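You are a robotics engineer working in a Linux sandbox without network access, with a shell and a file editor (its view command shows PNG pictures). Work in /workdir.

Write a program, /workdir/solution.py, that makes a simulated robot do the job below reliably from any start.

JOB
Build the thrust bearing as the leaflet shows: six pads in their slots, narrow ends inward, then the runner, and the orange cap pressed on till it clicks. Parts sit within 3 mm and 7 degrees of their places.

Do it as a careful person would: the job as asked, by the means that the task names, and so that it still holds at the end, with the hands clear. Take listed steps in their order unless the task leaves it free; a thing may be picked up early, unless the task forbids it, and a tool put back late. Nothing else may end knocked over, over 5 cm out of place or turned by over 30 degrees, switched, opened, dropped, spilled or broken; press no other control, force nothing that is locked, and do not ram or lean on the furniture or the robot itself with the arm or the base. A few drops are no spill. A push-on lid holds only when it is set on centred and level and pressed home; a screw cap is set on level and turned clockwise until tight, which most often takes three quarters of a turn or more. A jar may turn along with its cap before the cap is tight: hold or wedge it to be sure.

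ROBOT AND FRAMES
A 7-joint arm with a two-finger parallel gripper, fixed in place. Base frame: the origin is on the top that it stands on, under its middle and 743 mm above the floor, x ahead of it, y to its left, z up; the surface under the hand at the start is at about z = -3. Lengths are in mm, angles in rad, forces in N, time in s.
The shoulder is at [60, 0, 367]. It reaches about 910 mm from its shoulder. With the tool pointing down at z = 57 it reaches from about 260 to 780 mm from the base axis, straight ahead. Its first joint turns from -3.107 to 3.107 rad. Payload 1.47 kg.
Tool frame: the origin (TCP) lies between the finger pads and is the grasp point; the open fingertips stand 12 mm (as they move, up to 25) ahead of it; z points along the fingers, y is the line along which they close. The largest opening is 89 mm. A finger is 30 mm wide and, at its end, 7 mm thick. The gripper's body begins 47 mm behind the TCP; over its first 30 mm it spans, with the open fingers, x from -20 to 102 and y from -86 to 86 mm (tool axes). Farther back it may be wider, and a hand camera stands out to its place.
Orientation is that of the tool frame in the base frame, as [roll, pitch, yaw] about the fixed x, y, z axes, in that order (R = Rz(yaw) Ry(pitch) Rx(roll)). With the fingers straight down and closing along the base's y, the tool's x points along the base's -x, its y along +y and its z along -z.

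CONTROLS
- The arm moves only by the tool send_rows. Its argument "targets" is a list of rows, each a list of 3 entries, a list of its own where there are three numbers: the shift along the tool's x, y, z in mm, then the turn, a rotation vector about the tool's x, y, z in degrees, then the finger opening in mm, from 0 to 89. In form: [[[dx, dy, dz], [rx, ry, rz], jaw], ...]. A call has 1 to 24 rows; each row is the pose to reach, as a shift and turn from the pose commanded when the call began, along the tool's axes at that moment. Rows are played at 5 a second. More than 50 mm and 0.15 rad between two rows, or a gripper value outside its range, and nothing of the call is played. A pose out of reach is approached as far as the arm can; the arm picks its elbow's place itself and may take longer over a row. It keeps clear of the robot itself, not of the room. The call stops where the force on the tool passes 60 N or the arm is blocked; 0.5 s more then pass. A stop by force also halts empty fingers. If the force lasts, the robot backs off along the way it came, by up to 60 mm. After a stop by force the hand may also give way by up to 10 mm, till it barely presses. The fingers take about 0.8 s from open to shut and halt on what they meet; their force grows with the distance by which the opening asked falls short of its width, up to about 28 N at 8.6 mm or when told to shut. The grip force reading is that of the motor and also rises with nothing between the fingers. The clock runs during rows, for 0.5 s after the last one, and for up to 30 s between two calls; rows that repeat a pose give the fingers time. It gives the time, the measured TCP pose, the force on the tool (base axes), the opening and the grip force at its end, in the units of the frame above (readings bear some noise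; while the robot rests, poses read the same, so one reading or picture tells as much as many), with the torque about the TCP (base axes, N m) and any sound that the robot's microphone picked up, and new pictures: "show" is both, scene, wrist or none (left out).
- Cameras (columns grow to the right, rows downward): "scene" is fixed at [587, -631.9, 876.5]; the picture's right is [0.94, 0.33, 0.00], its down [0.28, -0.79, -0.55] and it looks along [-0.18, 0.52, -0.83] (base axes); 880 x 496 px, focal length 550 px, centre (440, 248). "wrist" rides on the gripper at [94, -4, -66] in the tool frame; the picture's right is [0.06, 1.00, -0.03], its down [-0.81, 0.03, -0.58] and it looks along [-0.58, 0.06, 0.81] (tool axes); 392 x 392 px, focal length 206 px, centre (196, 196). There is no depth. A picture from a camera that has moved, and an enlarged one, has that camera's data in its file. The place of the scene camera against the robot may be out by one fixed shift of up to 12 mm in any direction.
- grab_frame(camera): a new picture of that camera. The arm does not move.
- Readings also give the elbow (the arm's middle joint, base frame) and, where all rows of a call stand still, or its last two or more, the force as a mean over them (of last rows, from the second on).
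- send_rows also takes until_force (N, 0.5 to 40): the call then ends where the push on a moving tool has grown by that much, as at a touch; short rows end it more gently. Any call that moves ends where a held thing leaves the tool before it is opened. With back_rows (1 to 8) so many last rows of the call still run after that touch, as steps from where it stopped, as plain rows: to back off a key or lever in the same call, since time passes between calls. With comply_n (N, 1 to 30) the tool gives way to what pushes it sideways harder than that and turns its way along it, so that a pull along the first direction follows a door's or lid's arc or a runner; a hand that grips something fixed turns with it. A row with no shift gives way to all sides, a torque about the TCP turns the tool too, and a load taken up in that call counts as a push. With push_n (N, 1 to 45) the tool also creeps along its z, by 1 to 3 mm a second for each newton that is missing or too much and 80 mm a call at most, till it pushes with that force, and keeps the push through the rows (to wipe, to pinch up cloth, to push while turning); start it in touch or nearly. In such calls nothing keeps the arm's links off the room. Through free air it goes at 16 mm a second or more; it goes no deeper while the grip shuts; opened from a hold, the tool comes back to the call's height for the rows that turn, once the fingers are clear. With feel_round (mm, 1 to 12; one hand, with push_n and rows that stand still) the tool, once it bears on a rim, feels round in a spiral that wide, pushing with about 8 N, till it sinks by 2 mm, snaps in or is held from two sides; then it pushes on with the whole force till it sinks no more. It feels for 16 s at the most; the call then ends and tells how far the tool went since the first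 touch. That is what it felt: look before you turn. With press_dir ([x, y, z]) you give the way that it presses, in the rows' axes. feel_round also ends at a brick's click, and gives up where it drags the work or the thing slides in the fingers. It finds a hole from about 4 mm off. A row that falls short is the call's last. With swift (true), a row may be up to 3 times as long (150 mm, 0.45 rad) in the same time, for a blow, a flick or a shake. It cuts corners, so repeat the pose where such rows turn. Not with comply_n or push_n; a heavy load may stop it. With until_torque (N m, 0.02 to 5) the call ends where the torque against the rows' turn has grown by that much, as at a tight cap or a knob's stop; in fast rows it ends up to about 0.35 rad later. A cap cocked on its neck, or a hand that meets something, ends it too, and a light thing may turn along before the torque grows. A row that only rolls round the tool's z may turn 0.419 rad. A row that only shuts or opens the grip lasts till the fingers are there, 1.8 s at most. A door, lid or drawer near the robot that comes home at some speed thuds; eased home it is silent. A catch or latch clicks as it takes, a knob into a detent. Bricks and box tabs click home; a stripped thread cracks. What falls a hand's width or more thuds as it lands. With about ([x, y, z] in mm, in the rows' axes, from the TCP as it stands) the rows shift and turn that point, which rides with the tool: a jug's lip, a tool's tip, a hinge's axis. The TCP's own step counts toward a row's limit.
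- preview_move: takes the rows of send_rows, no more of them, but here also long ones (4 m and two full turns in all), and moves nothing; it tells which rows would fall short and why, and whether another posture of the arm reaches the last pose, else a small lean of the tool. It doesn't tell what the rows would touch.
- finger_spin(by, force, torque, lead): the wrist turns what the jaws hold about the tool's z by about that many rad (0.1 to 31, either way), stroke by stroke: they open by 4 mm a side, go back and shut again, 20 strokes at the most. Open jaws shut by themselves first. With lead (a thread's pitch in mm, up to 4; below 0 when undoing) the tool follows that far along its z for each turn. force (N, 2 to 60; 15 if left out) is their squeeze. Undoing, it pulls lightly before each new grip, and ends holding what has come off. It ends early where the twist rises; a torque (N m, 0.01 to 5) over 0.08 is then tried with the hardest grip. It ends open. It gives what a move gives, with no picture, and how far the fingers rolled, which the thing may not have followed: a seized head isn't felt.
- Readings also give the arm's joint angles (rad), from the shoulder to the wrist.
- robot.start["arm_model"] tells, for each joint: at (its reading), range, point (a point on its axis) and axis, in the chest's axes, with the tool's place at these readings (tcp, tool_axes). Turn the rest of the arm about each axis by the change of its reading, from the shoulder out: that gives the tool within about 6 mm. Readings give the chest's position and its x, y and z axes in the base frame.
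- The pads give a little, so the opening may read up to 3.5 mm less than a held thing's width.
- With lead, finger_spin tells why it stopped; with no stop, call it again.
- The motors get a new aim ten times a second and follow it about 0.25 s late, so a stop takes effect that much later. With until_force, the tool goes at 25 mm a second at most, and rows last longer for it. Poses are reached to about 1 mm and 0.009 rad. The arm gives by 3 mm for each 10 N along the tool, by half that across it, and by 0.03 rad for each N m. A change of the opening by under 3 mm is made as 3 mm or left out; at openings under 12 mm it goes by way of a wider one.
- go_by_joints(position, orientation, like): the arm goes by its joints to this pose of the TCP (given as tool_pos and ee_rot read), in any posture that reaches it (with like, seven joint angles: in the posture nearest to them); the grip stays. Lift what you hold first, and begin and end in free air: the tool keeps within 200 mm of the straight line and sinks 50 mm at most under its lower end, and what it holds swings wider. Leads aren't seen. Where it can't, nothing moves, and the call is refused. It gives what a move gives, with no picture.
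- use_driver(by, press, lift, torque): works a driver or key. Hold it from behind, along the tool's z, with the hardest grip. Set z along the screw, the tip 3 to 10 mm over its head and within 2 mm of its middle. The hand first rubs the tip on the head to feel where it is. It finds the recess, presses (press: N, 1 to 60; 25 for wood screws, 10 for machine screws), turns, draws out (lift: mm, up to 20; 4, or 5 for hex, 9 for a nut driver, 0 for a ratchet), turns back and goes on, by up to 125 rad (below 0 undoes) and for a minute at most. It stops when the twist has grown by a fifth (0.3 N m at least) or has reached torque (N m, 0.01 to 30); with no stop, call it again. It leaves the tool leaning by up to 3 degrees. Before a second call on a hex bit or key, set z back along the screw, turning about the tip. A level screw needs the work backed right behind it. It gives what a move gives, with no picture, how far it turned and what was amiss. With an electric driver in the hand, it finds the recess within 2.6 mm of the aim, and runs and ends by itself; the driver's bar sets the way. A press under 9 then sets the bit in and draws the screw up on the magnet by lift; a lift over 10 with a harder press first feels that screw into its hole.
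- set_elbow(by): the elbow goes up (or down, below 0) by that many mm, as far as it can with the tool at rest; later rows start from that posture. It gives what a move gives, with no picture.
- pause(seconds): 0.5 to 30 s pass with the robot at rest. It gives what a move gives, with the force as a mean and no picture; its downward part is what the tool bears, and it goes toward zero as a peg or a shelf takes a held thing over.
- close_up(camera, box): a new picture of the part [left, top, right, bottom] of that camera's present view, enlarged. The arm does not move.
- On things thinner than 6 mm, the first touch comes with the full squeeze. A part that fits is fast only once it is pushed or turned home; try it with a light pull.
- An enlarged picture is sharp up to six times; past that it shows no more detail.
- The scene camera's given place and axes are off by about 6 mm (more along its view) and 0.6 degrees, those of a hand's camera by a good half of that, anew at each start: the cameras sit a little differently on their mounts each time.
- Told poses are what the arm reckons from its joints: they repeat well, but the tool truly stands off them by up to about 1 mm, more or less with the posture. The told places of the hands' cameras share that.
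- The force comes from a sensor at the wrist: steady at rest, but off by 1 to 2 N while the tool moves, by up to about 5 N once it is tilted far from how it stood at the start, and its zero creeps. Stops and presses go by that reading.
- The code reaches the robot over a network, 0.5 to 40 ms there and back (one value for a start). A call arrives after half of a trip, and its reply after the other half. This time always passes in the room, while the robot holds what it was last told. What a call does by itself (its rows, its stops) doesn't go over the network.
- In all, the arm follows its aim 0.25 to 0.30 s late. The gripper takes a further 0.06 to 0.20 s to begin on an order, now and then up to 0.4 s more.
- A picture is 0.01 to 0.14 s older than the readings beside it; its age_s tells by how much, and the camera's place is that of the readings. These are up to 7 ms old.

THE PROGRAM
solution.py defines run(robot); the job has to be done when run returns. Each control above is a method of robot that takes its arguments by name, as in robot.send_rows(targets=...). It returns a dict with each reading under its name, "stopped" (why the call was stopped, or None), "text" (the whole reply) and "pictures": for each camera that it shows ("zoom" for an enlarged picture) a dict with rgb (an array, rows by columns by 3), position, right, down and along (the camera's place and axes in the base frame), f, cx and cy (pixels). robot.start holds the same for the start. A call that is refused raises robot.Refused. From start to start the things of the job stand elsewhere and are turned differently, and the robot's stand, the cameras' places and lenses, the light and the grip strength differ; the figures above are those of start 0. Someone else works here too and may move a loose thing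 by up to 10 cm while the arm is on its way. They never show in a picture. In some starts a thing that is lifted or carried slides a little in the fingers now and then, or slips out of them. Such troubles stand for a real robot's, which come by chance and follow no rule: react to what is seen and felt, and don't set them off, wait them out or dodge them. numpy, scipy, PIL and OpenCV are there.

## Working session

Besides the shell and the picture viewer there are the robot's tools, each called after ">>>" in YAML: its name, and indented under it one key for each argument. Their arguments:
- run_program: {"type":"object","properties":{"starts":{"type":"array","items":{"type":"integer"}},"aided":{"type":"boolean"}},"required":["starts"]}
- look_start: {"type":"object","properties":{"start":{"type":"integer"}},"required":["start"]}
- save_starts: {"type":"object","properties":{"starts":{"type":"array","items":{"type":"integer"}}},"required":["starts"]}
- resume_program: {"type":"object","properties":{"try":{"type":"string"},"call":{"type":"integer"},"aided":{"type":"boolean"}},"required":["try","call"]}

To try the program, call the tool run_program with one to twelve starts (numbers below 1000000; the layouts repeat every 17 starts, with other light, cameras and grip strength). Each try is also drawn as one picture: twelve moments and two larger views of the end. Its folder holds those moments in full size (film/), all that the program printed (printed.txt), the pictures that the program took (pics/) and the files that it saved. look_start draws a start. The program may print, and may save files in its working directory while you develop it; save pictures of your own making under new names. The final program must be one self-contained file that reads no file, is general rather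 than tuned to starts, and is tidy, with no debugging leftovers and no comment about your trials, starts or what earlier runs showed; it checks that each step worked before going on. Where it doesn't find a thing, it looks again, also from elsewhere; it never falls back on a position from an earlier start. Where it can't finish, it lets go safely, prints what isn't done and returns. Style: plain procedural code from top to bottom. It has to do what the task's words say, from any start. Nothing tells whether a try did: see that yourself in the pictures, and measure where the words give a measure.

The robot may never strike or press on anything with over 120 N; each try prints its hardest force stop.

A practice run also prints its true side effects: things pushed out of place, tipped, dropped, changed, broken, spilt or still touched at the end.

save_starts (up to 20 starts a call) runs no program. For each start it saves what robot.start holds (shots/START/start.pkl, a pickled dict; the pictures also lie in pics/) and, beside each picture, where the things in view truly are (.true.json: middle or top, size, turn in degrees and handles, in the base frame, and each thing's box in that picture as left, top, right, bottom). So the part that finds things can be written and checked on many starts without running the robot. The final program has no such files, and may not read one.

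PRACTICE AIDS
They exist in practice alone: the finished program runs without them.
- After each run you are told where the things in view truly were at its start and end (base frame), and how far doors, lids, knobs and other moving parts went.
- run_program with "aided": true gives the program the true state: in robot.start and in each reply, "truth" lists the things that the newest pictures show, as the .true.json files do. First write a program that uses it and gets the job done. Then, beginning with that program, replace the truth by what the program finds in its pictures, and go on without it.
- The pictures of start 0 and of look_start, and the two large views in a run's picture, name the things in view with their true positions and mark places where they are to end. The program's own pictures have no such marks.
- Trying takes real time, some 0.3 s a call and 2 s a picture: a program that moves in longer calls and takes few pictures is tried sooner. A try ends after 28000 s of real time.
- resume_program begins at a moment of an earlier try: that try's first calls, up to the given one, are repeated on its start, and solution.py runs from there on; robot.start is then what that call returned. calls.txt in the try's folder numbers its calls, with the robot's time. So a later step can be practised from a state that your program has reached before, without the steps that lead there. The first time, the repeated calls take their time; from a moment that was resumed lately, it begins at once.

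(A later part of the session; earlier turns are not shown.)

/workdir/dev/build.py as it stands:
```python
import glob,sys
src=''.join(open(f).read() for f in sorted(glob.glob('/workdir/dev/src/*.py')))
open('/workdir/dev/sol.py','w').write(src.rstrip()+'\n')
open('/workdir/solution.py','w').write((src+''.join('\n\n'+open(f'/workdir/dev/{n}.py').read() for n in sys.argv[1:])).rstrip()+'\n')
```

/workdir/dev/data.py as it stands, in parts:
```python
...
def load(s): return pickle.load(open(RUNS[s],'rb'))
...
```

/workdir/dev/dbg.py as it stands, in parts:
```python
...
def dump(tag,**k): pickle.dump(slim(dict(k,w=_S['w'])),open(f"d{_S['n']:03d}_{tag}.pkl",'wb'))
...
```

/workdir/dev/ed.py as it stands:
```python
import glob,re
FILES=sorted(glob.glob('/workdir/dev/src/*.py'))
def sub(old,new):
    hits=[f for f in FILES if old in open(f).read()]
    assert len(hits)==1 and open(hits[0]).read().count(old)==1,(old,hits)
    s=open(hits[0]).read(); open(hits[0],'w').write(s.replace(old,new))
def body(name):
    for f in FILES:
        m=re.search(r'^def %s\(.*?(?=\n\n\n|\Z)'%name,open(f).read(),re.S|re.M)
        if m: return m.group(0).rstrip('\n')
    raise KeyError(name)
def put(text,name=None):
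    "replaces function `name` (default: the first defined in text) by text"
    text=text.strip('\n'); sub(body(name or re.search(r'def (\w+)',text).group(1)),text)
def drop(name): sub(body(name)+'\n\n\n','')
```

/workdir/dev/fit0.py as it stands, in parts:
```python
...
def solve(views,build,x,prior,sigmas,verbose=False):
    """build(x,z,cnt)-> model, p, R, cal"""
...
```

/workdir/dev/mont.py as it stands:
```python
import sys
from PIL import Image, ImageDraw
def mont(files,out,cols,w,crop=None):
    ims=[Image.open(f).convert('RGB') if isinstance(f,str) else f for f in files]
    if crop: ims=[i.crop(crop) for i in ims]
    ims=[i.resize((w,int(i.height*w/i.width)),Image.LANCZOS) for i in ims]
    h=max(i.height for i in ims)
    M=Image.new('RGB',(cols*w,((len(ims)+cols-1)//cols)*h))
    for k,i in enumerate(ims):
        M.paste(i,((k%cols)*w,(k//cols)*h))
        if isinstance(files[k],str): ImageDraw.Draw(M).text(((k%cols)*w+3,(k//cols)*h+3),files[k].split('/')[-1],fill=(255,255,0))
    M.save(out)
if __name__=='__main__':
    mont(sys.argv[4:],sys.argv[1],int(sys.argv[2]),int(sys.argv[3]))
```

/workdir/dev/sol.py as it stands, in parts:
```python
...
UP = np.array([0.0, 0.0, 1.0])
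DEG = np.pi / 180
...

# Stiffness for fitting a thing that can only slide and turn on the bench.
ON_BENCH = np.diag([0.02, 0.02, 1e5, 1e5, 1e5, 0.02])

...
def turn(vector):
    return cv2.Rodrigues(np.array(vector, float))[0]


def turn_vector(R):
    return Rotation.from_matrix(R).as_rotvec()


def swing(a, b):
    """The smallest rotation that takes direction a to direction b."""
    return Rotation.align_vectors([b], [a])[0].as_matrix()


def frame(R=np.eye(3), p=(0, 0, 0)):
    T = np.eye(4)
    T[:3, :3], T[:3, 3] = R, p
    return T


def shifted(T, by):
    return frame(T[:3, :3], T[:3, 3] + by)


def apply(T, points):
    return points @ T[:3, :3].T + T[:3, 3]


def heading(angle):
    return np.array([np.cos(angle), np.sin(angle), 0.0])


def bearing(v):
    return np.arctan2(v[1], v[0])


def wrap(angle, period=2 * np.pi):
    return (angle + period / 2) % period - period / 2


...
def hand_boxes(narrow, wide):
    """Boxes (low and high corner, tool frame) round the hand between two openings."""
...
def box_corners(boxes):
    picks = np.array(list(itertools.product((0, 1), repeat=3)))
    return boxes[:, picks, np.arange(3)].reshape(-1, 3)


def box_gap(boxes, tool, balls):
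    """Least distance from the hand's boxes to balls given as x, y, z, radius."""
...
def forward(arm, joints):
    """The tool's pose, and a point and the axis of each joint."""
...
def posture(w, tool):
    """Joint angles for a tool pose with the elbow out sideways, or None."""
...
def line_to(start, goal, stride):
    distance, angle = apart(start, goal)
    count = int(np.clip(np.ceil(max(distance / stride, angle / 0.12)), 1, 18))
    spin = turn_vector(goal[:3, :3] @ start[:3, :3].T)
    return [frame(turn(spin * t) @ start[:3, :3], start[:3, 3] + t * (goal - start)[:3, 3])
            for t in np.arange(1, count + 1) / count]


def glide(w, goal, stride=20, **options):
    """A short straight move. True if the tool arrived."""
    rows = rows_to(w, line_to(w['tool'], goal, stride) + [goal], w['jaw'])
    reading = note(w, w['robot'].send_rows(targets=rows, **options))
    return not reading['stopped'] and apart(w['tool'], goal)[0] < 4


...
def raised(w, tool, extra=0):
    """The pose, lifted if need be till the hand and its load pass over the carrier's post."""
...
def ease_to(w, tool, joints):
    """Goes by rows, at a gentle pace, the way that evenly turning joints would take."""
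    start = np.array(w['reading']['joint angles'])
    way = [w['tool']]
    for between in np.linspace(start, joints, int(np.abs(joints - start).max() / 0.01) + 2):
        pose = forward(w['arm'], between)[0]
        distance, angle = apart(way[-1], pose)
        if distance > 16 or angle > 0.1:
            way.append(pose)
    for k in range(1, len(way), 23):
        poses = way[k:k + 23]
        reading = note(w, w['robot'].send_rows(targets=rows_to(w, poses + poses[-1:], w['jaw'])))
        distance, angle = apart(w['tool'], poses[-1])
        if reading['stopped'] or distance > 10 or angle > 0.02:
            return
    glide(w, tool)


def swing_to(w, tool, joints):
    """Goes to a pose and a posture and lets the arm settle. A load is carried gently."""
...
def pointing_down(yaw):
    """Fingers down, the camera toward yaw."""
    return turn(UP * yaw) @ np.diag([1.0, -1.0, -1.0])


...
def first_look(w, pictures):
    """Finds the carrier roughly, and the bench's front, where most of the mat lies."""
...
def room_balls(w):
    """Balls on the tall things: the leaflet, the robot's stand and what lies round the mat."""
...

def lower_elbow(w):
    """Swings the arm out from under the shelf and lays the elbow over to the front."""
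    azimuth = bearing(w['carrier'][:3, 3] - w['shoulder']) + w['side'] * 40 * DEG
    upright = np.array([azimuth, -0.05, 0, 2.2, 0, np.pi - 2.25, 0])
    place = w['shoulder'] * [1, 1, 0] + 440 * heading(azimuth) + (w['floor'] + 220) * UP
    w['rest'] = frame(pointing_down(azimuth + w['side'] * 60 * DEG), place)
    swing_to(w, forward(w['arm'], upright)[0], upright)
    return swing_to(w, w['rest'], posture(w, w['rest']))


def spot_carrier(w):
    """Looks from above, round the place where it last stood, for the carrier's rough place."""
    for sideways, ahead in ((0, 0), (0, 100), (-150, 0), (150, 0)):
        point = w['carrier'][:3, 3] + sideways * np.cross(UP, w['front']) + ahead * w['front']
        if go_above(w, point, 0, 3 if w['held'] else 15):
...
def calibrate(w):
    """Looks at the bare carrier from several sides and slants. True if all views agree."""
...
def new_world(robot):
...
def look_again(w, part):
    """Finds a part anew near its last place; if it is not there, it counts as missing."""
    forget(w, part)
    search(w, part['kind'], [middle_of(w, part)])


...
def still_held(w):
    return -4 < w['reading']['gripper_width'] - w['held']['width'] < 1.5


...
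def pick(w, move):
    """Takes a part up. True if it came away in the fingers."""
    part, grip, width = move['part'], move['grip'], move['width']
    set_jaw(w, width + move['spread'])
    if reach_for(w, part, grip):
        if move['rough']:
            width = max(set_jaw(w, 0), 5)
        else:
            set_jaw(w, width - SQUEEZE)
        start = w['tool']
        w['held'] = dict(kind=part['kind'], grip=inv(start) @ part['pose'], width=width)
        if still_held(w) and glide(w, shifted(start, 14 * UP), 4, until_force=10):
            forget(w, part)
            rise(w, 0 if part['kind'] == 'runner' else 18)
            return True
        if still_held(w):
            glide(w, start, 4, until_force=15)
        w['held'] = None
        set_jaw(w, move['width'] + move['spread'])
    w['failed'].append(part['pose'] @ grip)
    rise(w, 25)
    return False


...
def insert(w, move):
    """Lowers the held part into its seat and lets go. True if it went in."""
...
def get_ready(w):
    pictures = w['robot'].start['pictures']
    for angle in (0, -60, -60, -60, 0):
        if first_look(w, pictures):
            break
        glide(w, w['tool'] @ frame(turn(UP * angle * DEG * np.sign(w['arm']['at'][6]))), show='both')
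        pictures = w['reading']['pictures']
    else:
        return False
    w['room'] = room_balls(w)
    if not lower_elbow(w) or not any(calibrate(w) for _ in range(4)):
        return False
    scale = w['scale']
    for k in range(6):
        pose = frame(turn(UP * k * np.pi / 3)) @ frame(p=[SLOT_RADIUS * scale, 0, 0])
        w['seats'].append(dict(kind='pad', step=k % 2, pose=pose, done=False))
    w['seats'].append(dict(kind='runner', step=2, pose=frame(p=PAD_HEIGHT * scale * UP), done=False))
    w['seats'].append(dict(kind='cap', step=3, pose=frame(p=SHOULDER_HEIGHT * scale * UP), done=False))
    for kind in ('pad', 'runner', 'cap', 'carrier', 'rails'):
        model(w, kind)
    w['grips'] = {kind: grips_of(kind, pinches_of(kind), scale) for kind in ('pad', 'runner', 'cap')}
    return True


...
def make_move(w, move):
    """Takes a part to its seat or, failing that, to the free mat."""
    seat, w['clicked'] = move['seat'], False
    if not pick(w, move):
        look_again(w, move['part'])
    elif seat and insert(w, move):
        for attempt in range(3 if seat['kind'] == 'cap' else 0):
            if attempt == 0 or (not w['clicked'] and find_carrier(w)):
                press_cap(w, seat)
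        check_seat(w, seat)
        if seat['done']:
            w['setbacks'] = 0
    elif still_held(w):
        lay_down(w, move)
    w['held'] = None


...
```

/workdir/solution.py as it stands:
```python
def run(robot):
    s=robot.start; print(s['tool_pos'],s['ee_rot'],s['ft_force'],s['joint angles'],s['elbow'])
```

View /tmp/a.png

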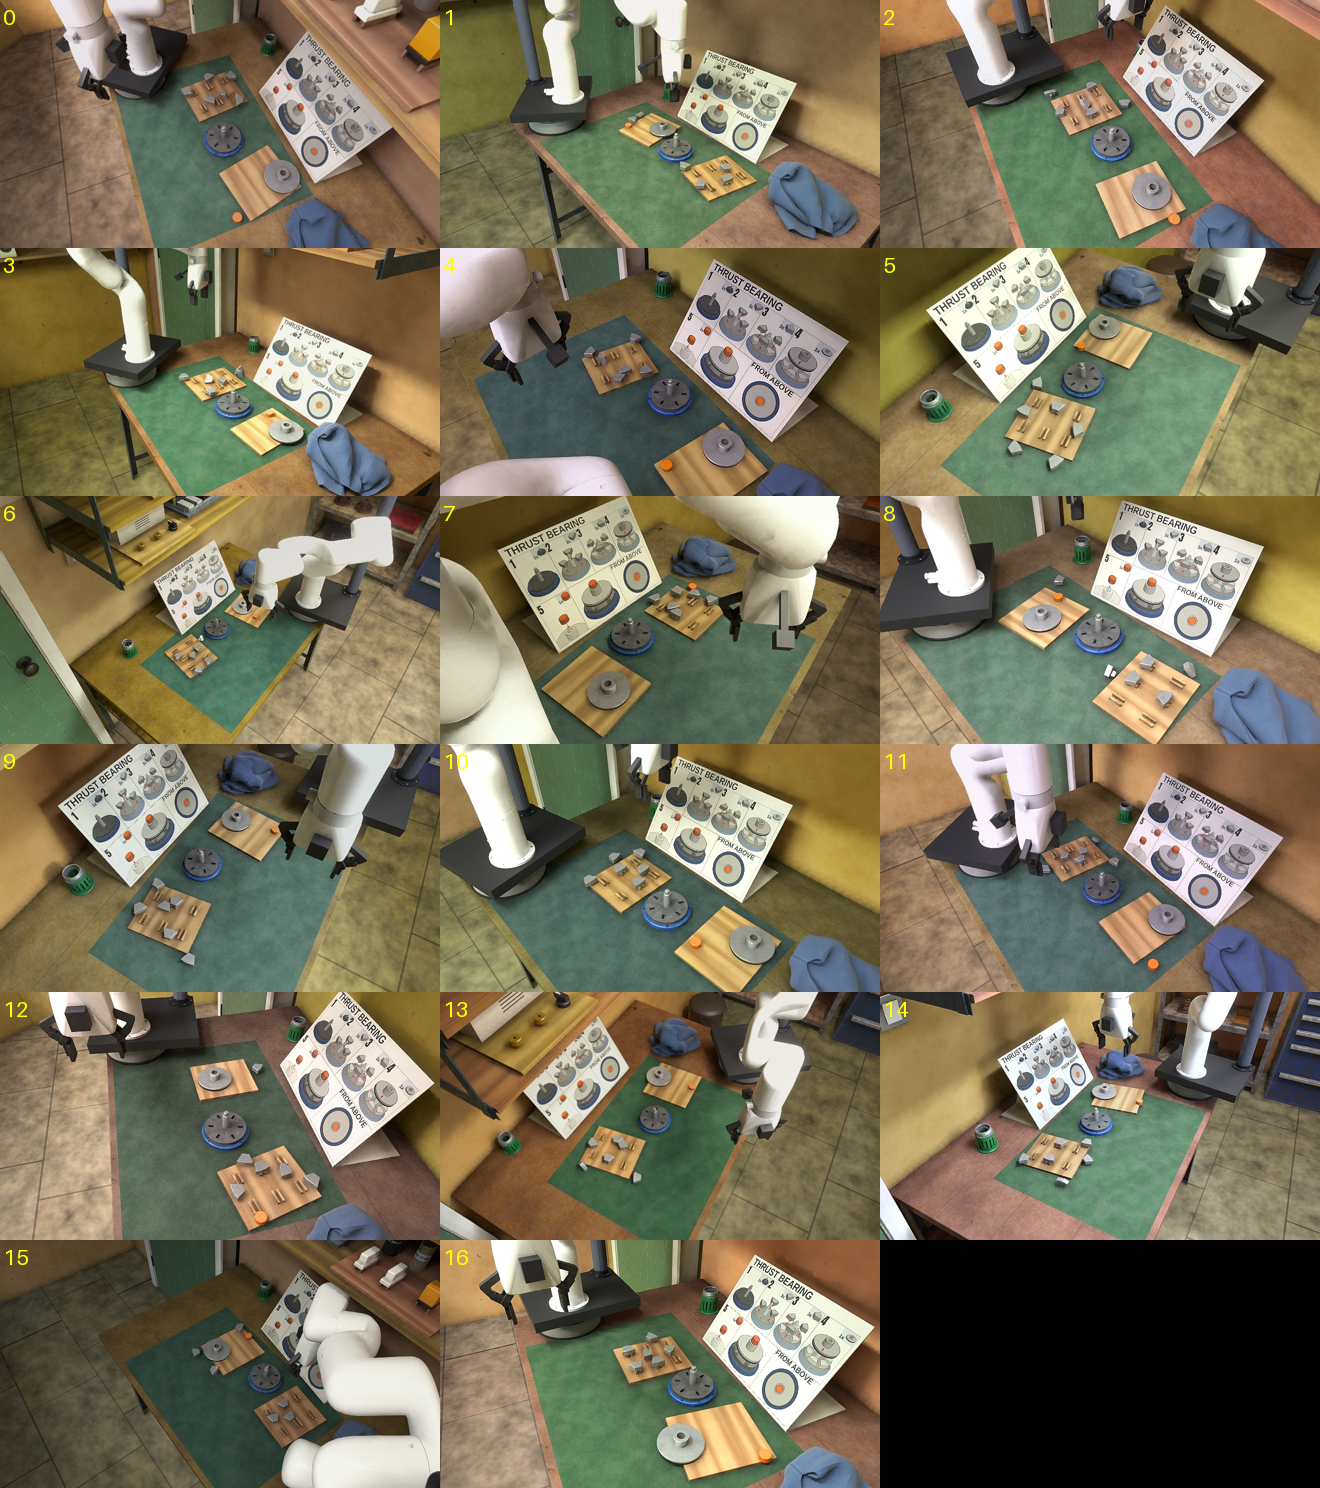

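>>> resume_program:
  try: "023_start120"
  call: 1

```text
start 120: the program ran to its end; ended at 2 s after 0 calls; force stops 0; side effects: none; picture: runs/026_start120/film.png
truly, at the start (base frame, mm): pad carrier middle [461.0, -267.0, 33.0], turned -55.0 degrees; thrust pad middle [474.0, -380.0, 12.0], turned 57.0 degrees; thrust pad middle [334.0, 4.0, 2.0], turned 52.0 degrees; thrust pad middle [610.0, -401.0, 12.0], turned 93.0 degrees; thrust pad middle [511.0, -473.0, 12.0], turned 148.0 degrees; thrust pad middle [595.0, -457.0, 13.0], turned -68.0 degrees; thrust pad middle [314.0, -58.0, 13.0], turned -133.0 degrees; carbon runner middle [428.0, -130.0, 18.0], turned -147.0 degrees; orange keeper cap middle [295.0, -92.0, 10.0], turned 98.0 degrees; valve strainer middle [495.0, 169.0, 31.0], turned -46.0 degrees; runner board middle [382.0, -107.0, -3.0], turned -47.0 degrees
truly, at the end (base frame, mm): pad carrier middle [461.0, -267.0, 33.0], turned -55.0 degrees; thrust pad middle [474.0, -380.0, 12.0], turned 57.0 degrees; thrust pad middle [334.0, 4.0, 2.0], turned 52.0 degrees; thrust pad middle [610.0, -401.0, 12.0], turned 93.0 degrees; thrust pad middle [511.0, -473.0, 12.0], turned 148.0 degrees; thrust pad middle [595.0, -457.0, 13.0], turned -68.0 degrees; thrust pad middle [314.0, -58.0, 13.0], turned -133.0 degrees; carbon runner middle [428.0, -130.0, 18.0], turned -147.0 degrees; orange keeper cap middle [295.0, -92.0, 10.0], turned 98.0 degrees; runner board middle [382.0, -107.0, -3.0], turned -47.0 degrees; valve strainer middle [495.0, 169.0, 31.0], turned -46.0 degrees; thrust bearing leaflet middle [698.0, -135.0, 125.0], turned -58.0 degrees
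[362.2, 3.6, 333.1] [3.132, 0.024, 2.215] [-0.2, -0.1, -0.1] [0.367, -0.641, -0.293, 2.569, -0.206, 1.18, -2.009] [-61.1, -63.1, 632.1]
```

>>> resume_program:
  try: "023_start120"
  call: 3

```text
start 120: the program ran to its end; ended at 5 s after 0 calls; force stops 0; side effects: none; picture: runs/027_start120/film.png
truly, at the start (base frame, mm): pad carrier middle [461.0, -267.0, 33.0], turned -55.0 degrees; thrust pad middle [474.0, -380.0, 12.0], turned 57.0 degrees; thrust pad middle [334.0, 4.0, 2.0], turned 52.0 degrees; thrust pad middle [610.0, -401.0, 12.0], turned 93.0 degrees; thrust pad middle [511.0, -473.0, 12.0], turned 148.0 degrees; thrust pad middle [595.0, -457.0, 13.0], turned -68.0 degrees; thrust pad middle [314.0, -58.0, 13.0], turned -133.0 degrees; carbon runner middle [428.0, -130.0, 18.0], turned -147.0 degrees; orange keeper cap middle [295.0, -92.0, 10.0], turned 98.0 degrees; valve strainer middle [495.0, 169.0, 31.0], turned -46.0 degrees; runner board middle [382.0, -107.0, -3.0], turned -47.0 degrees
truly, at the end (base frame, mm): pad carrier middle [461.0, -267.0, 33.0], turned -55.0 degrees; thrust pad middle [474.0, -380.0, 12.0], turned 57.0 degrees; thrust pad middle [334.0, 4.0, 2.0], turned 52.0 degrees; thrust pad middle [610.0, -401.0, 12.0], turned 93.0 degrees; thrust pad middle [511.0, -473.0, 12.0], turned 148.0 degrees; thrust pad middle [595.0, -457.0, 13.0], turned -68.0 degrees; thrust pad middle [314.0, -58.0, 13.0], turned -133.0 degrees; carbon runner middle [428.0, -130.0, 18.0], turned -147.0 degrees; orange keeper cap middle [295.0, -92.0, 10.0], turned 98.0 degrees; runner board middle [382.0, -107.0, -3.0], turned -47.0 degrees; valve strainer middle [495.0, 169.0, 31.0], turned -46.0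 degrees; thrust bearing leaflet middle [698.0, -135.0, 125.0], turned -58.0 degrees
[349.0, -71.7, 298.2] [-2.885, 0.316, 1.757] [-0.5, -0.1, 0.0] [0.052, -0.412, -0.037, 2.531, -0.379, 1.258, -1.536] [-9.1, -6.1, 657.1]
```

```bash
cd /workdir && cat > /tmp/t.py <<'E'
import sys; sys.path.insert(0,'/workdir/dev')
from data import *
W=Image.new('RGB',(880,496*3))
for i,s in enumerate((0,3,6)): W.paste(Image.open(f'shots/{s}/pics/000_scene.png').convert('RGB'),(0,496*i))
W.save('/tmp/a.png')
E
python3 /tmp/t.py
```

```text
(no output)
```

View /tmp/a.png

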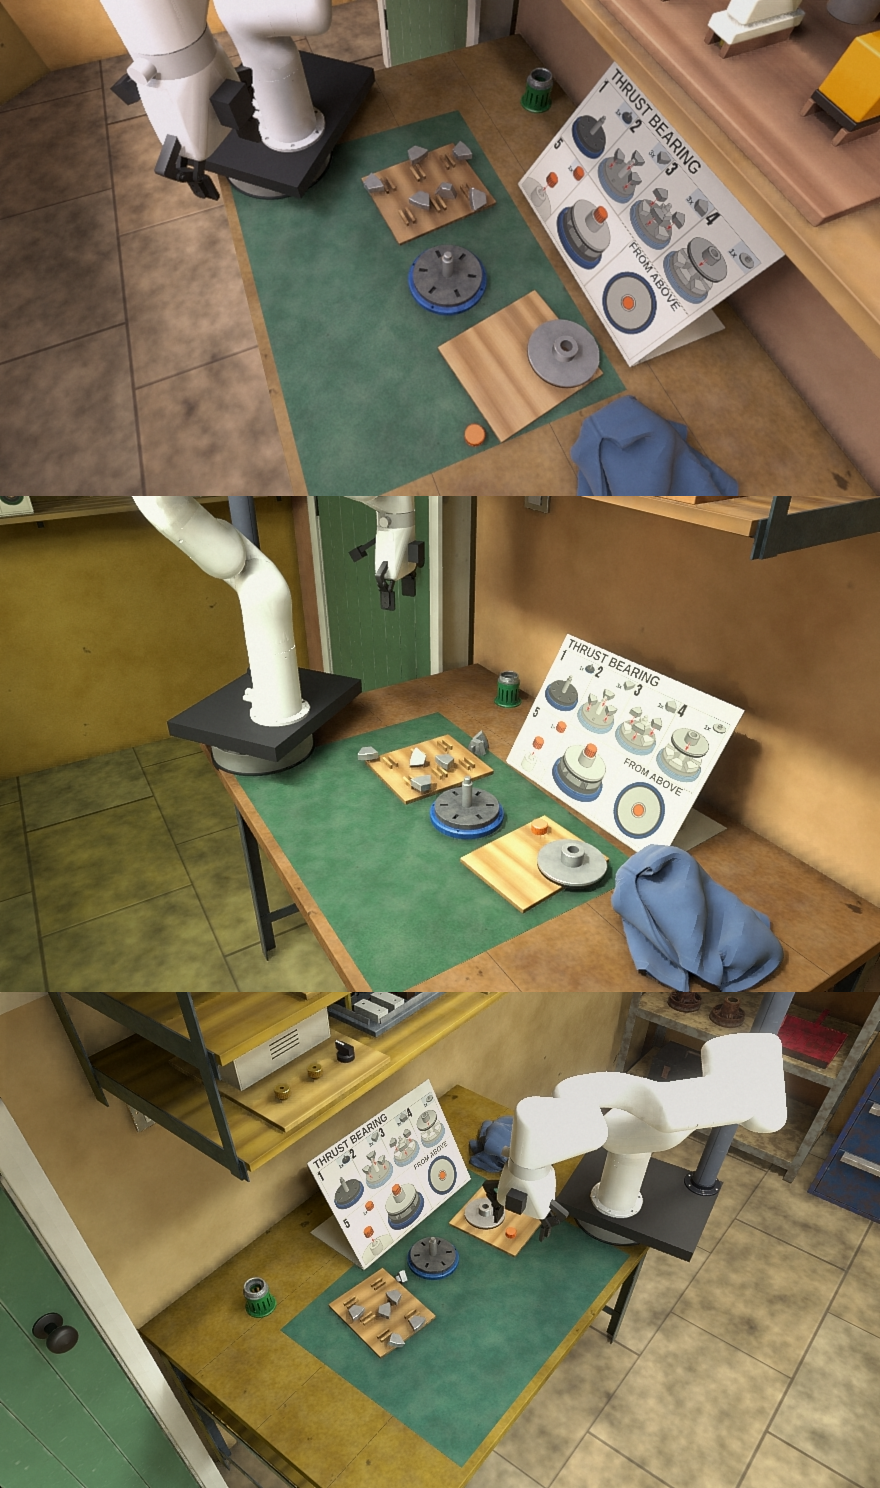

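```bash
cd /workdir && export OMP_NUM_THREADS=1 OPENBLAS_NUM_THREADS=1 && python3 dev/build.py && cat > /tmp/t.py <<'E'
import sys; sys.path.insert(0,'/workdir/dev')
from data import *
import sol; from sol import *
import types,os
def ray(s,u,v):
    p=pickle.load(open(f'shots/{s}/start.pkl','rb'))['pictures']['scene']
    return np.array(p['position']),np.array(p['along'])+np.array(p['right'])*(u-p['cx'])/p['f']+np.array(p['down'])*(v-p['cy'])/p['f']
def at(s,u,v,z):
    o,d=ray(s,u,v); return o+d*(z-o[2])/d[2]
print('pole',at(120,128,120,108),at(6,704,1183-992,108),'width',norm(at(120,110,112,120)-at(120,143,108,120)),'column',at(120,200,165,105),at(6,616,1205-992,105))
# shelf corner in layout 3, wall foot
print('wall foot 3',at(3,478,664-496,-3),at(3,879,893-496,-3)); print('corner',[at(3,757,557-496,z).round() for z in (480,520,560,600)]); print('edge',[at(3,668,0,z).round() for z in (480,520,560,600)],ray(3,0,0)[0])
print('wall foot 0',at(0,512,40,-3),at(0,879,478,-3)); print('edge0',[(at(0,568,0,z).round(),at(0,879,362,z).round()) for z in (480,520,560,600)])
def corner(w,q):
    T,P,A=forward(w['arm'],np.array(q)); c=P[4]+A[4]*((P[3]-P[4])@A[4]); return c,P[3],P[5],P[6]
st=pickle.load(open('shots/120/start.pkl','rb')); w=new_world(types.SimpleNamespace(start=st))
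for q in (st['joint angles'],[0.367, -0.641, -0.293, 2.569, -0.206, 1.18, -2.009],[0.052, -0.412, -0.037, 2.531, -0.379, 1.258, -1.536]): print(*[x.round() for x in corner(w,q)])
E
python3 /tmp/t.py
```

```text
pole [-133.46  198.27  108.  ] [-95.66 167.13 108.  ] width 55.73282431864964 column [ 37.87  18.95 105.  ] [ 84.98   0.16 105.  ]
wall foot 3 [269.61 679.13  -3.  ] [1231.15   39.79   -3.  ]
corner [array([931., 248., 480.]), array([927.,  80., 520.]), array([922., -88., 560.]), array([ 918., -257.,  600.])]
edge [array([715., 775., 480.]), array([739., 539., 520.]), array([763., 302., 560.]), array([786.,  65., 600.])] [  897.  -1051.    788.5]
wall foot 0 [353.83 578.47  -3.  ] [1152.45 -253.99   -3.  ]
edge0 [(array([526.,  13., 480.]), array([ 849., -371.,  480.])), (array([532., -52., 520.]), array([ 822., -398.,  520.])), (array([ 538., -117.,  560.]), array([ 796., -424.,  560.])), (array([ 544., -182.,  600.]), array([ 769., -450.,  600.]))]
[ -21. -138.  678.] [ -52. -135.  607.] [245.  48. 570.] [307.  91. 473.]
[-30. -71. 703.] [-60. -63. 632.] [282.  -8. 578.] [359.   6. 483.]
[ 31.  -6. 723.] [ -9.  -6. 657.] [324.   2. 544.] [378. -21. 436.]
```

```bash
cd /workdir && export OMP_NUM_THREADS=1 OPENBLAS_NUM_THREADS=1 && cat > dev/t11.py <<'E'
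# clearance of the first swing from the shelf (estimated from the mat's place)
import sys; sys.path.insert(0,'/workdir/dev')
from data import *
import sol; from sol import *
import types,os
def at(s,u,v,z):
    p=pickle.load(open(f'shots/{s}/start.pkl','rb'))['pictures']['scene']
    o,d=np.array(p['position']),np.array(p['along'])+np.array(p['right'])*(u-p['cx'])/p['f']+np.array(p['down'])*(v-p['cy'])/p['f']
    return o+d*(z-o[2])/d[2]
M={}
for s in range(102,119):
    w=pickle.load(open(sorted(glob.glob(f'runs/02[23]_start{s}/d*_map.pkl'))[0],'rb'))['w']
    n=max([w['mat'][:3,0],-w['mat'][:3,0],w['mat'][:3,1],-w['mat'][:3,1]],key=lambda v:-v@w['front'])
    M[s%17]=frame(turn(UP*bearing(n)),w['mat'][:3,3]*[1,1,0])
    print(s%17,round(bearing(n)/DEG),'shoulder',apply(inv(M[s%17]),w['shoulder'])[:2].round(),'leaf',apply(inv(M[s%17]),w['leaflet'][:3,3])[:2].round(),'carrier',apply(inv(M[s%17]),w['carrier'][:3,3])[:2].round())
pickle.dump(M,open('dev/mats.pkl','wb'))
for s,pts in ((0,[(512,40),(879,478)]),(3,[(478,168),(879,397)]),(120,[(441,115),(879,297)]),(6,[(143,336),(457,93)])):
    print('wall',s,[apply(inv(M[s%17]),at(s,*p,-6))[:2].round() for p in pts])
for z in (520,550,580,610):
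    print(z,'edge0',apply(inv(M[0]),at(0,568,0,z))[:2].round(),apply(inv(M[0]),at(0,879,362,z))[:2].round(),'corner3',apply(inv(M[3]),at(3,757,61,z))[:2].round(),'corner6',apply(inv(M[6]),at(6,245,187,z))[:2].round(),'wallend6',apply(inv(M[6]),at(6,107,110,z))[:2].round())
st=pickle.load(open('shots/120/start.pkl','rb')); w=new_world(types.SimpleNamespace(start=st))
for q in (st['joint angles'],[0.367, -0.641, -0.293, 2.569, -0.206, 1.18, -2.009],[0.052, -0.412, -0.037, 2.531, -0.379, 1.258, -1.536]):
    T,P,A=forward(w['arm'],np.array(q)); print(apply(inv(M[1]),np.array([P[5],apply(T,-247*UP)])).round().tolist())
E
python3 dev/t11.py
```

```text
0 42 shoulder [-105.  323.] leaf [ 287. -109.] carrier [ 67. -53.]
1 34 shoulder [-88. 413.] leaf [267. -52.] carrier [ 93. -34.]
2 88 shoulder [-148.  341.] leaf [298.   5.] carrier [ 94. -43.]
3 55 shoulder [-134.  356.] leaf [ 274. -145.] carrier [ 79. -54.]
4 -100 shoulder [-182. -408.] leaf [ 288. -100.] carrier [169. -44.]
5 -85 shoulder [-147. -481.] leaf [257. -71.] carrier [109. -47.]
6 -99 shoulder [-171. -396.] leaf [ 220. -110.] carrier [116. -27.]
7 59 shoulder [-51. 384.] leaf [262. -86.] carrier [156. -34.]
8 33 shoulder [-67. 314.] leaf [271. -89.] carrier [132. -37.]
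9 -91 shoulder [-150. -467.] leaf [272. -71.] carrier [138. -39.]
10 77 shoulder [-146.  353.] leaf [268.  36.] carrier [ 87. -46.]
11 53 shoulder [-86. 303.] leaf [ 271. -134.] carrier [ 93. -30.]
12 97 shoulder [-175.  356.] leaf [282. -24.] carrier [ 35. -58.]
13 -129 shoulder [-172. -464.] leaf [299. -26.] carrier [ 60. -60.]
14 -84 shoulder [-147. -444.] leaf [ 269. -131.] carrier [ 95. -49.]
15 -86 shoulder [ -91. -491.] leaf [271. -56.] carrier [142. -51.]
16 87 shoulder [-91. 383.] leaf [266. -64.] carrier [126. -49.]
wall 0 [array([502., 561.]), array([ 541., -596.])]
wall 3 [array([546., 579.]), array([ 573., -580.])]
wall 120 [array([490., 579.]), array([ 593., -328.])]
wall 6 [array([525., 545.]), array([ 520., -643.])]
520 edge0 [212. -31.] [ 197. -482.] corner3 [ 428. -309.] corner6 [207. 368.] wallend6 [569. 388.]
550 edge0 [182. -71.] [ 169. -483.] corner3 [ 322. -378.] corner6 [178. 385.] wallend6 [526. 404.]
580 edge0 [ 153. -110.] [ 141. -485.] corner3 [ 217. -448.] corner6 [149. 402.] wallend6 [483. 421.]
610 edge0 [ 124. -149.] [ 113. -486.] corner3 [ 111. -518.] corner6 [120. 419.] wallend6 [440. 437.]
[[91.0, 348.0, 570.0], [167.0, 349.0, 570.0]]
[[91.0, 281.0, 578.0], [161.0, 252.0, 580.0]]
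[[130.0, 266.0, 544.0], [197.0, 234.0, 525.0]]
```

```bash
cd /workdir && export OMP_NUM_THREADS=1 OPENBLAS_NUM_THREADS=1 && cat > dev/t12.py <<'E'
import sys; sys.path.insert(0,'/workdir/dev')
from data import *
import sol; from sol import *
import types,os
M=pickle.load(open('dev/mats.pkl','rb'))
def spine(w,q):
    T,P,A=forward(w['arm'],np.array(q)); c=P[4]+A[4]*((P[3]-P[4])@A[4]); e=apply(T,-247*UP)
    return T,np.vstack([np.linspace(P[3],c,3),np.linspace(c,P[5],20),np.linspace(P[5],e,4),np.linspace(e,apply(T,-60*UP),8)])
def ext(w,q,F):
    T,S=spine(w,q); S=apply(inv(F),S); h=S[:,2]>530-55
    return (S[h,0]+np.sqrt(55**2-(530-S[h,2]).clip(0)**2)).max(initial=-300), apply(T,box_corners(hand_boxes(89,89)))[:,2].min(), box_gap(hand_boxes(89,89),T,w['room'])
def ik(w,q,goal):
    for _ in range(30):
        at,P,A=forward(w['arm'],q); J=np.vstack([np.cross(A,at[:3,3]-P).T,200*A.T]); e=np.r_[goal[:3,3]-at[:3,3],200*turn_vector(goal[:3,:3]@at[:3,:3].T)]
        q=q+J.T@np.linalg.solve(J@J.T+25*np.eye(6),e)
    return q
st=pickle.load(open('shots/120/start.pkl','rb')); w=new_world(types.SimpleNamespace(start=st)); print(w['arm']['range'].T)
for q2,q4 in ((-.05,2.2),(-.4,2.9),(-.45,3.0),(-.5,3.0),(-.35,2.85),(-.3,2.8)):
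    T,S=spine(w,[0,q2,0,q4,0,np.pi+0*q2-q4-q2,0]); print(q2,q4,T[:3,3]-[60,0,0],T[:3,2],ext(dict(w,room=np.zeros((1,4))),[0,q2,0,q4,0,np.pi-q4-q2,0],frame(p=[60,0,0])))
E
python3 dev/t12.py
```

```text
[[-3.05 -2.02 -3.05 -0.05 -3.05 -1.66 -3.05]
 [ 3.05  2.06  3.05  3.16  3.05  3.11  3.05]]
-0.05 2.2 [442.94  -0.06 292.83] [-0. -0. -1.] (np.float64(498.0993473732955), np.float64(280.8070266238276), 30.0)
-0.4 2.9 [277.4   -0.06 182.51] [-0. -0. -1.] (np.float64(194.52096533958039), np.float64(170.48863414149244), 30.0)
-0.45 3.0 [251.24  -0.06 165.81] [-0. -0. -1.] (np.float64(162.4966981943893), np.float64(153.78051580509572), 30.0)
-0.5 3.0 [248.75  -0.06 174.5 ] [-0. -0. -1.] (np.float64(159.9650880296137), np.float64(162.47655248364393), 30.0)
-0.35 2.85 [292.    -0.06 185.44] [-0. -0. -1.] (np.float64(210.76211204624238), np.float64(173.41069849150512), 30.0)
-0.3 2.8 [306.72  -0.06 187.63] [-0. -0. -1.] (np.float64(227.51555340993644), np.float64(175.59976905441624), 30.0)
```

```bash
cd /workdir && export OMP_NUM_THREADS=1 OPENBLAS_NUM_THREADS=1 && sed -i '$d' dev/t12.py && sed -i '$d' dev/t12.py && cat >> dev/t12.py <<'E'
R=[]
for s in sorted(map(int,os.listdir('shots')),key=lambda s:(s%17,s)):
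    st=pickle.load(open(f'shots/{s}/start.pkl','rb'))
    w=new_world(types.SimpleNamespace(start=st)); ok=first_look(w,st['pictures']); w['room']=room_balls(w); F=M[s%17]
    if norm(apply(inv(F),w['carrier'][:3,3])[:2]-[100,-45])>110: print(s,'other stand'); continue
    foot=w['shoulder']*[1,1,0]+w['floor']*UP
    az = bearing(w['carrier'][:3, 3] - w['shoulder']) + w['side'] * 40 * DEG
    rest=posture(w,frame(pointing_down(az + w['side'] * 60 * DEG), foot+440*heading(az)+220*UP))
    q0=np.array(st['joint angles']); up=np.array([az,-.05,0,2.2,0,np.pi-2.25,0]); tuck=np.array([az,-.4,0,2.9,0,np.pi-2.5,0])
    def path(Q):
        E=np.array([ext(w,q,F) for q in Q]); return [round(E[:,0].max()),round(E[:,1].min()),round(E[:,2].min())]
    Q=[q0]
    for T in line_to(w['tool'],frame(w['tool'][:3,:3],foot+280*heading(bearing(w['tool'][:3,3]-foot))+190*UP),20): Q.append(ik(w,Q[-1],T))
    L=lambda a,b:np.linspace(a,b,20)
    R.append([s,round(ext(w,q0,F)[0]),*path(L(q0,up))[:1],*path(Q),*path(L(Q[-1],tuck)),*path(L(tuck,rest)),*path(L(tuck,up))[:1],*path(L(up,rest))[:2]])
R=np.array(R); print('s start old | rows(3) | swing(3) | direct(3) | up, up->rest(2)'); print(R.max(0)); print(R.min(0))
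print(R[np.argsort(-R[:,2])[:8]]); print(R[np.argsort(R[:,7])[:4]])
E
python3 dev/t12.py
```

```text
[[-3.05 -2.02 -3.05 -0.05 -3.05 -1.66 -3.05]
 [ 3.05  2.06  3.05  3.16  3.05  3.11  3.05]]
55 other stand
s start old | rows(3) | swing(3) | direct(3) | up, up->rest(2)
[120 278 279 278 173  30 143 171  30  20  42  30  19  -4  51]
[   0 -201 -129 -201  173   30 -120   33   -8 -106   41   24 -114 -129   51]
[[  27  278  279  278  173   30   53  170   30  -78   41   30  -81  -97   51]
 [  42  273  273  273  173   30   67  171   30    0   42   28   -4  -17   51]
 [  28  268  268  268  173   30   -5   40    2  -19   42   30  -23  -36   51]
 [   8  264  264  264  173   30   72  170   30    1   41   28   -3  -17   51]
 [  23  258  258  258  173   30    8  171   30 -104   42   30 -113 -118   51]
 [   2  256  256  256  173   30   29  170   30  -81   41   30  -85  -97   51]
 [  44  240  240  240  173   30   44  171   30  -77   42   30  -80  -98   51]
 [  38  227  227  227  173   30  -33  171   30  -87   42   30  -77  -67   51]]
[[  22  -43   -9  -43  173   30  -77   33   -8  -78   42   30  -81  -98   51]
 [  12 -177 -129 -174  173   30 -101   36   -6 -105   42   30 -106 -129   51]
 [  28  268  268  268  173   30   -5   40    2  -19   42   30  -23  -36   51]
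 [  46 -201 -128 -201  173   30  -98   44   18 -106   42   30 -107 -128   51]]
```

```bash
cd /workdir && export OMP_NUM_THREADS=1 OPENBLAS_NUM_THREADS=1 && python3 - <<'E'
s=open('dev/t12.py').read()
i=s.index("    R.append(")
s=s[:i]+'''    a0=bearing(w['tool'][:3,3]-foot); Q2=[Q[-1]]
    for a in np.linspace(a0,az,14): Q2.append(ik(w,Q2[-1],frame(turn(UP*(a-a0))@w['tool'][:3,:3],foot+280*heading(a)+190*UP)))
    T=forward(w['arm'],Q2[-1])[0]; Q3=[Q2[-1]]
    for U in line_to(T,frame(T[:3,:3],forward(w['arm'],up)[0][:3,3]),20): Q3.append(ik(w,Q3[-1],U))
    R.append([s,round(w['side']*wrap(a0-bearing(w['carrier'][:3,3]-foot))/DEG),round(ext(w,q0,F)[0]),*path(L(q0,up)),path(Q2)[0],path(Q3)[0],*path(L(Q3[-1],up)),*np.round(q0*10).astype(int)[[0,1,2,4,6]],round(10*Q2[-1][0])])
R=np.array(R); print('s daz start old(3) | arc | out | to up(3) | q'); print(R.max(0)); print(R.min(0))
print(R[np.argsort(-R[:,6])[:8]]); print(R[np.argsort(R[:,9])[:4]]); print(R[np.argsort(R[:,1])][:,[1,3]].T)
'''
open('dev/t13.py','w').write(s)
E
python3 dev/t13.py
```

```text
[[-3.05 -2.02 -3.05 -0.05 -3.05 -1.66 -3.05]
 [ 3.05  2.06  3.05  3.16  3.05  3.11  3.05]]
55 other stand
s daz start old(3) | arc | out | to up(3) | q
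[120  53 278 279 288  30 152 152 102 289  30  17  11  19   9  29  21]
[   0  -55 -201 -129  118   30 -300 -213 -129  120   30  -20  -11  -20   -8  -28  -28]
[[ 26  47 108 108 288  30 152 152 102 288  30  16  -7 -12  -7 -24  11]
 [  9  38  75  75 266  30 119 117  55 288  30  17  -6 -15  -6 -27  11]
 [ 39  44  67  67 288  30 115 115  42 288  30  16  -6 -12  -6 -24  12]
 [120 -53 222 224 288  30  99 -86 -44 288  30   8  -8  -3  -3 -25  -4]
 [ 18  -9 201 201 288  30  78  12 -43 286  30 -10  -2   6   2  27 -15]
 [ 35 -15 208 208 279  30  76   0 -45 286  30  -8  -2   5   1  27 -14]
 [  8 -24 264 264 286  30  72 -68 -17 288  30   8  -6  -8  -5 -28  -1]
 [ 42 -28 273 273 251  30  67 -64 -17 288  30  11  -7 -10  -7 -25   0]]
[[  22   24  -43   -9  118   30 -300 -160  -98  120   30   15   11  -20    9   23   21]
 [  12   36 -177 -129  122   30 -300 -213 -129  150   30  -17    9   19   -8  -25  -21]
 [  28  -14  268  268  137   30  -12  -84  -36  153   30  -14    7   18   -8  -24  -28]
 [  46   37 -201 -128  174   30 -252 -206 -128  200   30  -14    6   15   -7  -27  -22]]
[[ -55  -53  -48  -39  -33  -28  -24  -24  -22  -19  -15  -14  -14  -12  -12  -11  -11  -10  -10   -9   -9   -6   -5    0    1    3    3    4    4    6    6    7    8    8   10   10   15   19   24
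    27   30   31   32   33   34   36   36   37   38   41   41   44   46   46   47   48   52   53]
 [ 279  224  194  240  166  273  258  264  256  214  208  268  199  107  170  111  185  186  227  201  167  185  186  189  154  121  141   83  103  104  108  122  100  116   71   47   80   10   -9
   -22   -2  -43   11  -77  -66  -44 -129 -128   75  -88   -9   67   -5    2  108 -122 -121  -42]]
```

```bash
cd /workdir && export OMP_NUM_THREADS=1 OPENBLAS_NUM_THREADS=1 && cat > /tmp/e4.py <<'E'
import sys; sys.path.insert(0,'/workdir/dev')
from ed import *
put('''def lower_elbow(w):
    """Swings the hand, drawn in and low, away from the shelf, and lays the elbow over to the front."""
    foot = w['shoulder'] * [1, 1, 0] + w['floor'] * UP
    start = bearing(w['tool'][:3, 3] - foot)
    azimuth = bearing(w['carrier'][:3, 3] - foot) + w['side'] * 40 * DEG
    joints = np.array([azimuth, -0.05, 0, 2.2, 0, np.pi - 2.25, 0])
    upright = forward(w['arm'], joints)[0]
    w['rest'] = frame(pointing_down(azimuth + w['side'] * 60 * DEG), foot + 440 * heading(azimuth) + 220 * UP)
    arc = [frame(turn(UP * (angle - start)) @ w['tool'][:3, :3], foot + 280 * heading(angle) + 190 * UP)
           for angle in np.linspace(start, azimuth, 4)]
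    if w['side'] * (azimuth - start) > 25 * DEG and all(glide(w, pose) for pose in arc):
        glide(w, frame(w['tool'][:3, :3], upright[:3, 3]))
    return swing_to(w, upright, joints) and swing_to(w, w['rest'], posture(w, w['rest']))
''')
sub("""    if not lower_elbow(w) or not any(calibrate(w) for _ in range(4)):""",
    """    if not any(lower_elbow(w) for _ in range(3)) or not any(calibrate(w) for _ in range(4)):""")
sub("""        pose = forward(w['arm'], between)[0]
        distance""","""        pose = raised(w, forward(w['arm'], between)[0], -10)
        distance""")
sub("""        if still_held(w) and glide(w, shifted(start, 14 * UP), 4, until_force=10):""",
    """        if still_held(w) and glide(w, shifted(start, 14 * UP), 4, until_force=LIFT_LIMITS[part['kind']]):""")
sub("""
# Stiffness for fitting""","""
# A pull (N) well over a part's weight, which means that it is caught on something.
LIFT_LIMITS = dict(pad=12, runner=24, cap=10)

# Stiffness for fitting""")
sub("""    if not pick(w, move):
        look_again(w, move['part'])""","""    if not pick(w, move):
        w['setbacks'] += 1 / 3
        look_again(w, move['part'])""")
E
python3 /tmp/e4.py && python3 dev/build.py && python3 dev/lint.py; grep -n "travel FAILED\|PLAN" runs/023_start116/log.txt | sed -E 's/ +/ /g' | grep -B1 -m3 "travel" | cut -c1-170
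```

```text
unused: []
long lines: []
59:[238 375s] PLAN 8.0 pad [ 782.7 -104.6 -0.8] yaw175 tilt45 up[ 0.7 -0.0 0.7] w42 cost3.9 lean10/55 camx-0.6 -> SEAT 28.2s
63:[250 421s] travel FAILED [ 456.6 -142.2 131.4] yaw-68 tilt125 [ 786.8 -104.6 138.8] yaw-5 tilt170
64:[250 421s] travel FAILED [ 446.6 -117.9 131.4] yaw-68 tilt125 [ 786.8 -104.6 138.8] yaw-5 tilt170
66:[251 422s] travel FAILED [ 456.6 -142.2 131.4] yaw-68 tilt125 [ 786.7 -104.7 138.6] yaw-5 tilt170
```

>>> save_starts:
  starts: [1000,1001,1002,1003,1004,1005,1006,1007,1008,1009,1010,1011,1012,1013,1014,1015,1016,1017,1018,1019]

```text
shots/1000: start.pkl, pics/000_scene.true.json, pics/000_wrist.true.json
shots/1001: start.pkl, pics/000_scene.true.json, pics/000_wrist.true.json
shots/1002: start.pkl, pics/000_scene.true.json, pics/000_wrist.true.json
shots/1003: start.pkl, pics/000_scene.true.json, pics/000_wrist.true.json
shots/1004: start.pkl, pics/000_scene.true.json, pics/000_wrist.true.json
shots/1005: start.pkl, pics/000_scene.true.json, pics/000_wrist.true.json
shots/1006: start.pkl, pics/000_scene.true.json, pics/000_wrist.true.json
shots/1007: start.pkl, pics/000_scene.true.json, pics/000_wrist.true.json
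shots/1008: start.pkl, pics/000_scene.true.json, pics/000_wrist.true.json
shots/1009: start.pkl, pics/000_scene.true.json, pics/000_wrist.true.json
shots/1010: start.pkl, pics/000_scene.true.json, pics/000_wrist.true.json
shots/1011: start.pkl, pics/000_scene.true.json, pics/000_wrist.true.json
shots/1012: start.pkl, pics/000_scene.true.json, pics/000_wrist.true.json
shots/1013: start.pkl, pics/000_scene.true.json, pics/000_wrist.true.json
shots/1014: start.pkl, pics/000_scene.true.json, pics/000_wrist.true.json
shots/1015: start.pkl, pics/000_scene.true.json, pics/000_wrist.true.json
shots/1016: start.pkl, pics/000_scene.true.json, pics/000_wrist.true.json
shots/1017: start.pkl, pics/000_scene.true.json, pics/000_wrist.true.json
shots/1018: start.pkl, pics/000_scene.true.json, pics/000_wrist.true.json
shots/1019: start.pkl, pics/000_scene.true.json, pics/000_wrist.true.json
```

>>> save_starts:
  starts: [1020,1021,1022,1023,1024,1025,1026,1027,1028,1029,1030,1031,1032,1033,1034,1035,1036,1037,1038,1039]

```text
shots/1020: start.pkl, pics/000_scene.true.json, pics/000_wrist.true.json
shots/1021: start.pkl, pics/000_scene.true.json, pics/000_wrist.true.json
shots/1022: start.pkl, pics/000_scene.true.json, pics/000_wrist.true.json
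shots/1023: start.pkl, pics/000_scene.true.json, pics/000_wrist.true.json
shots/1024: start.pkl, pics/000_scene.true.json, pics/000_wrist.true.json
shots/1025: start.pkl, pics/000_scene.true.json, pics/000_wrist.true.json
shots/1026: start.pkl, pics/000_scene.true.json, pics/000_wrist.true.json
shots/1027: start.pkl, pics/000_scene.true.json, pics/000_wrist.true.json
shots/1028: start.pkl, pics/000_scene.true.json, pics/000_wrist.true.json
shots/1029: start.pkl, pics/000_scene.true.json, pics/000_wrist.true.json
shots/1030: start.pkl, pics/000_scene.true.json, pics/000_wrist.true.json
shots/1031: start.pkl, pics/000_scene.true.json, pics/000_wrist.true.json
shots/1032: start.pkl, pics/000_scene.true.json, pics/000_wrist.true.json
shots/1033: start.pkl, pics/000_scene.true.json, pics/000_wrist.true.json
shots/1034: start.pkl, pics/000_scene.true.json, pics/000_wrist.true.json
shots/1035: start.pkl, pics/000_scene.true.json, pics/000_wrist.true.json
shots/1036: start.pkl, pics/000_scene.true.json, pics/000_wrist.true.json
shots/1037: start.pkl, pics/000_scene.true.json, pics/000_wrist.true.json
shots/1038: start.pkl, pics/000_scene.true.json, pics/000_wrist.true.json
shots/1039: start.pkl, pics/000_scene.true.json, pics/000_wrist.true.json
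```

>>> save_starts:
  starts: [1040,1041,1042,1043,1044,1045,1046,1047,1048,1049,1050,1051,1052,1053,1054,1055,1056,1057,1058,1059]

```text
shots/1040: start.pkl, pics/000_scene.true.json, pics/000_wrist.true.json
shots/1041: start.pkl, pics/000_scene.true.json, pics/000_wrist.true.json
shots/1042: start.pkl, pics/000_scene.true.json, pics/000_wrist.true.json
shots/1043: start.pkl, pics/000_scene.true.json, pics/000_wrist.true.json
shots/1044: start.pkl, pics/000_scene.true.json, pics/000_wrist.true.json
shots/1045: start.pkl, pics/000_scene.true.json, pics/000_wrist.true.json
shots/1046: start.pkl, pics/000_scene.true.json, pics/000_wrist.true.json
shots/1047: start.pkl, pics/000_scene.true.json, pics/000_wrist.true.json
shots/1048: start.pkl, pics/000_scene.true.json, pics/000_wrist.true.json
shots/1049: start.pkl, pics/000_scene.true.json, pics/000_wrist.true.json
shots/1050: start.pkl, pics/000_scene.true.json, pics/000_wrist.true.json
shots/1051: start.pkl, pics/000_scene.true.json, pics/000_wrist.true.json
shots/1052: start.pkl, pics/000_scene.true.json, pics/000_wrist.true.json
shots/1053: start.pkl, pics/000_scene.true.json, pics/000_wrist.true.json
shots/1054: start.pkl, pics/000_scene.true.json, pics/000_wrist.true.json
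shots/1055: start.pkl, pics/000_scene.true.json, pics/000_wrist.true.json
shots/1056: start.pkl, pics/000_scene.true.json, pics/000_wrist.true.json
shots/1057: start.pkl, pics/000_scene.true.json, pics/000_wrist.true.json
shots/1058: start.pkl, pics/000_scene.true.json, pics/000_wrist.true.json
shots/1059: start.pkl, pics/000_scene.true.json, pics/000_wrist.true.json
```

>>> save_starts:
  starts: [1060,1061,1062,1063,1064,1065,1066,1067,1068,1069,1070,1071,1072,1073,1074,1075,1076,1077,1078,1079]

```text
shots/1060: start.pkl, pics/000_scene.true.json, pics/000_wrist.true.json
shots/1061: start.pkl, pics/000_scene.true.json, pics/000_wrist.true.json
shots/1062: start.pkl, pics/000_scene.true.json, pics/000_wrist.true.json
shots/1063: start.pkl, pics/000_scene.true.json, pics/000_wrist.true.json
shots/1064: start.pkl, pics/000_scene.true.json, pics/000_wrist.true.json
shots/1065: start.pkl, pics/000_scene.true.json, pics/000_wrist.true.json
shots/1066: start.pkl, pics/000_scene.true.json, pics/000_wrist.true.json
shots/1067: start.pkl, pics/000_scene.true.json, pics/000_wrist.true.json
shots/1068: start.pkl, pics/000_scene.true.json, pics/000_wrist.true.json
shots/1069: start.pkl, pics/000_scene.true.json, pics/000_wrist.true.json
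shots/1070: start.pkl, pics/000_scene.true.json, pics/000_wrist.true.json
shots/1071: start.pkl, pics/000_scene.true.json, pics/000_wrist.true.json
shots/1072: start.pkl, pics/000_scene.true.json, pics/000_wrist.true.json
shots/1073: start.pkl, pics/000_scene.true.json, pics/000_wrist.true.json
shots/1074: start.pkl, pics/000_scene.true.json, pics/000_wrist.true.json
shots/1075: start.pkl, pics/000_scene.true.json, pics/000_wrist.true.json
shots/1076: start.pkl, pics/000_scene.true.json, pics/000_wrist.true.json
shots/1077: start.pkl, pics/000_scene.true.json, pics/000_wrist.true.json
shots/1078: start.pkl, pics/000_scene.true.json, pics/000_wrist.true.json
shots/1079: start.pkl, pics/000_scene.true.json, pics/000_wrist.true.json
```

>>> save_starts:
  starts: [1080,1081,1082,1083,1084,1085,1086,1087,1088,1089,1090,1091,1092,1093,1094,1095,1096,1097,1098,1099]

```text
shots/1080: start.pkl, pics/000_scene.true.json, pics/000_wrist.true.json
shots/1081: start.pkl, pics/000_scene.true.json, pics/000_wrist.true.json
shots/1082: start.pkl, pics/000_scene.true.json, pics/000_wrist.true.json
shots/1083: start.pkl, pics/000_scene.true.json, pics/000_wrist.true.json
shots/1084: start.pkl, pics/000_scene.true.json, pics/000_wrist.true.json
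shots/1085: start.pkl, pics/000_scene.true.json, pics/000_wrist.true.json
shots/1086: start.pkl, pics/000_scene.true.json, pics/000_wrist.true.json
shots/1087: start.pkl, pics/000_scene.true.json, pics/000_wrist.true.json
shots/1088: start.pkl, pics/000_scene.true.json, pics/000_wrist.true.json
shots/1089: start.pkl, pics/000_scene.true.json, pics/000_wrist.true.json
shots/1090: start.pkl, pics/000_scene.true.json, pics/000_wrist.true.json
shots/1091: start.pkl, pics/000_scene.true.json, pics/000_wrist.true.json
shots/1092: start.pkl, pics/000_scene.true.json, pics/000_wrist.true.json
shots/1093: start.pkl, pics/000_scene.true.json, pics/000_wrist.true.json
shots/1094: start.pkl, pics/000_scene.true.json, pics/000_wrist.true.json
shots/1095: start.pkl, pics/000_scene.true.json, pics/000_wrist.true.json
shots/1096: start.pkl, pics/000_scene.true.json, pics/000_wrist.true.json
shots/1097: start.pkl, pics/000_scene.true.json, pics/000_wrist.true.json
shots/1098: start.pkl, pics/000_scene.true.json, pics/000_wrist.true.json
shots/1099: start.pkl, pics/000_scene.true.json, pics/000_wrist.true.json
```

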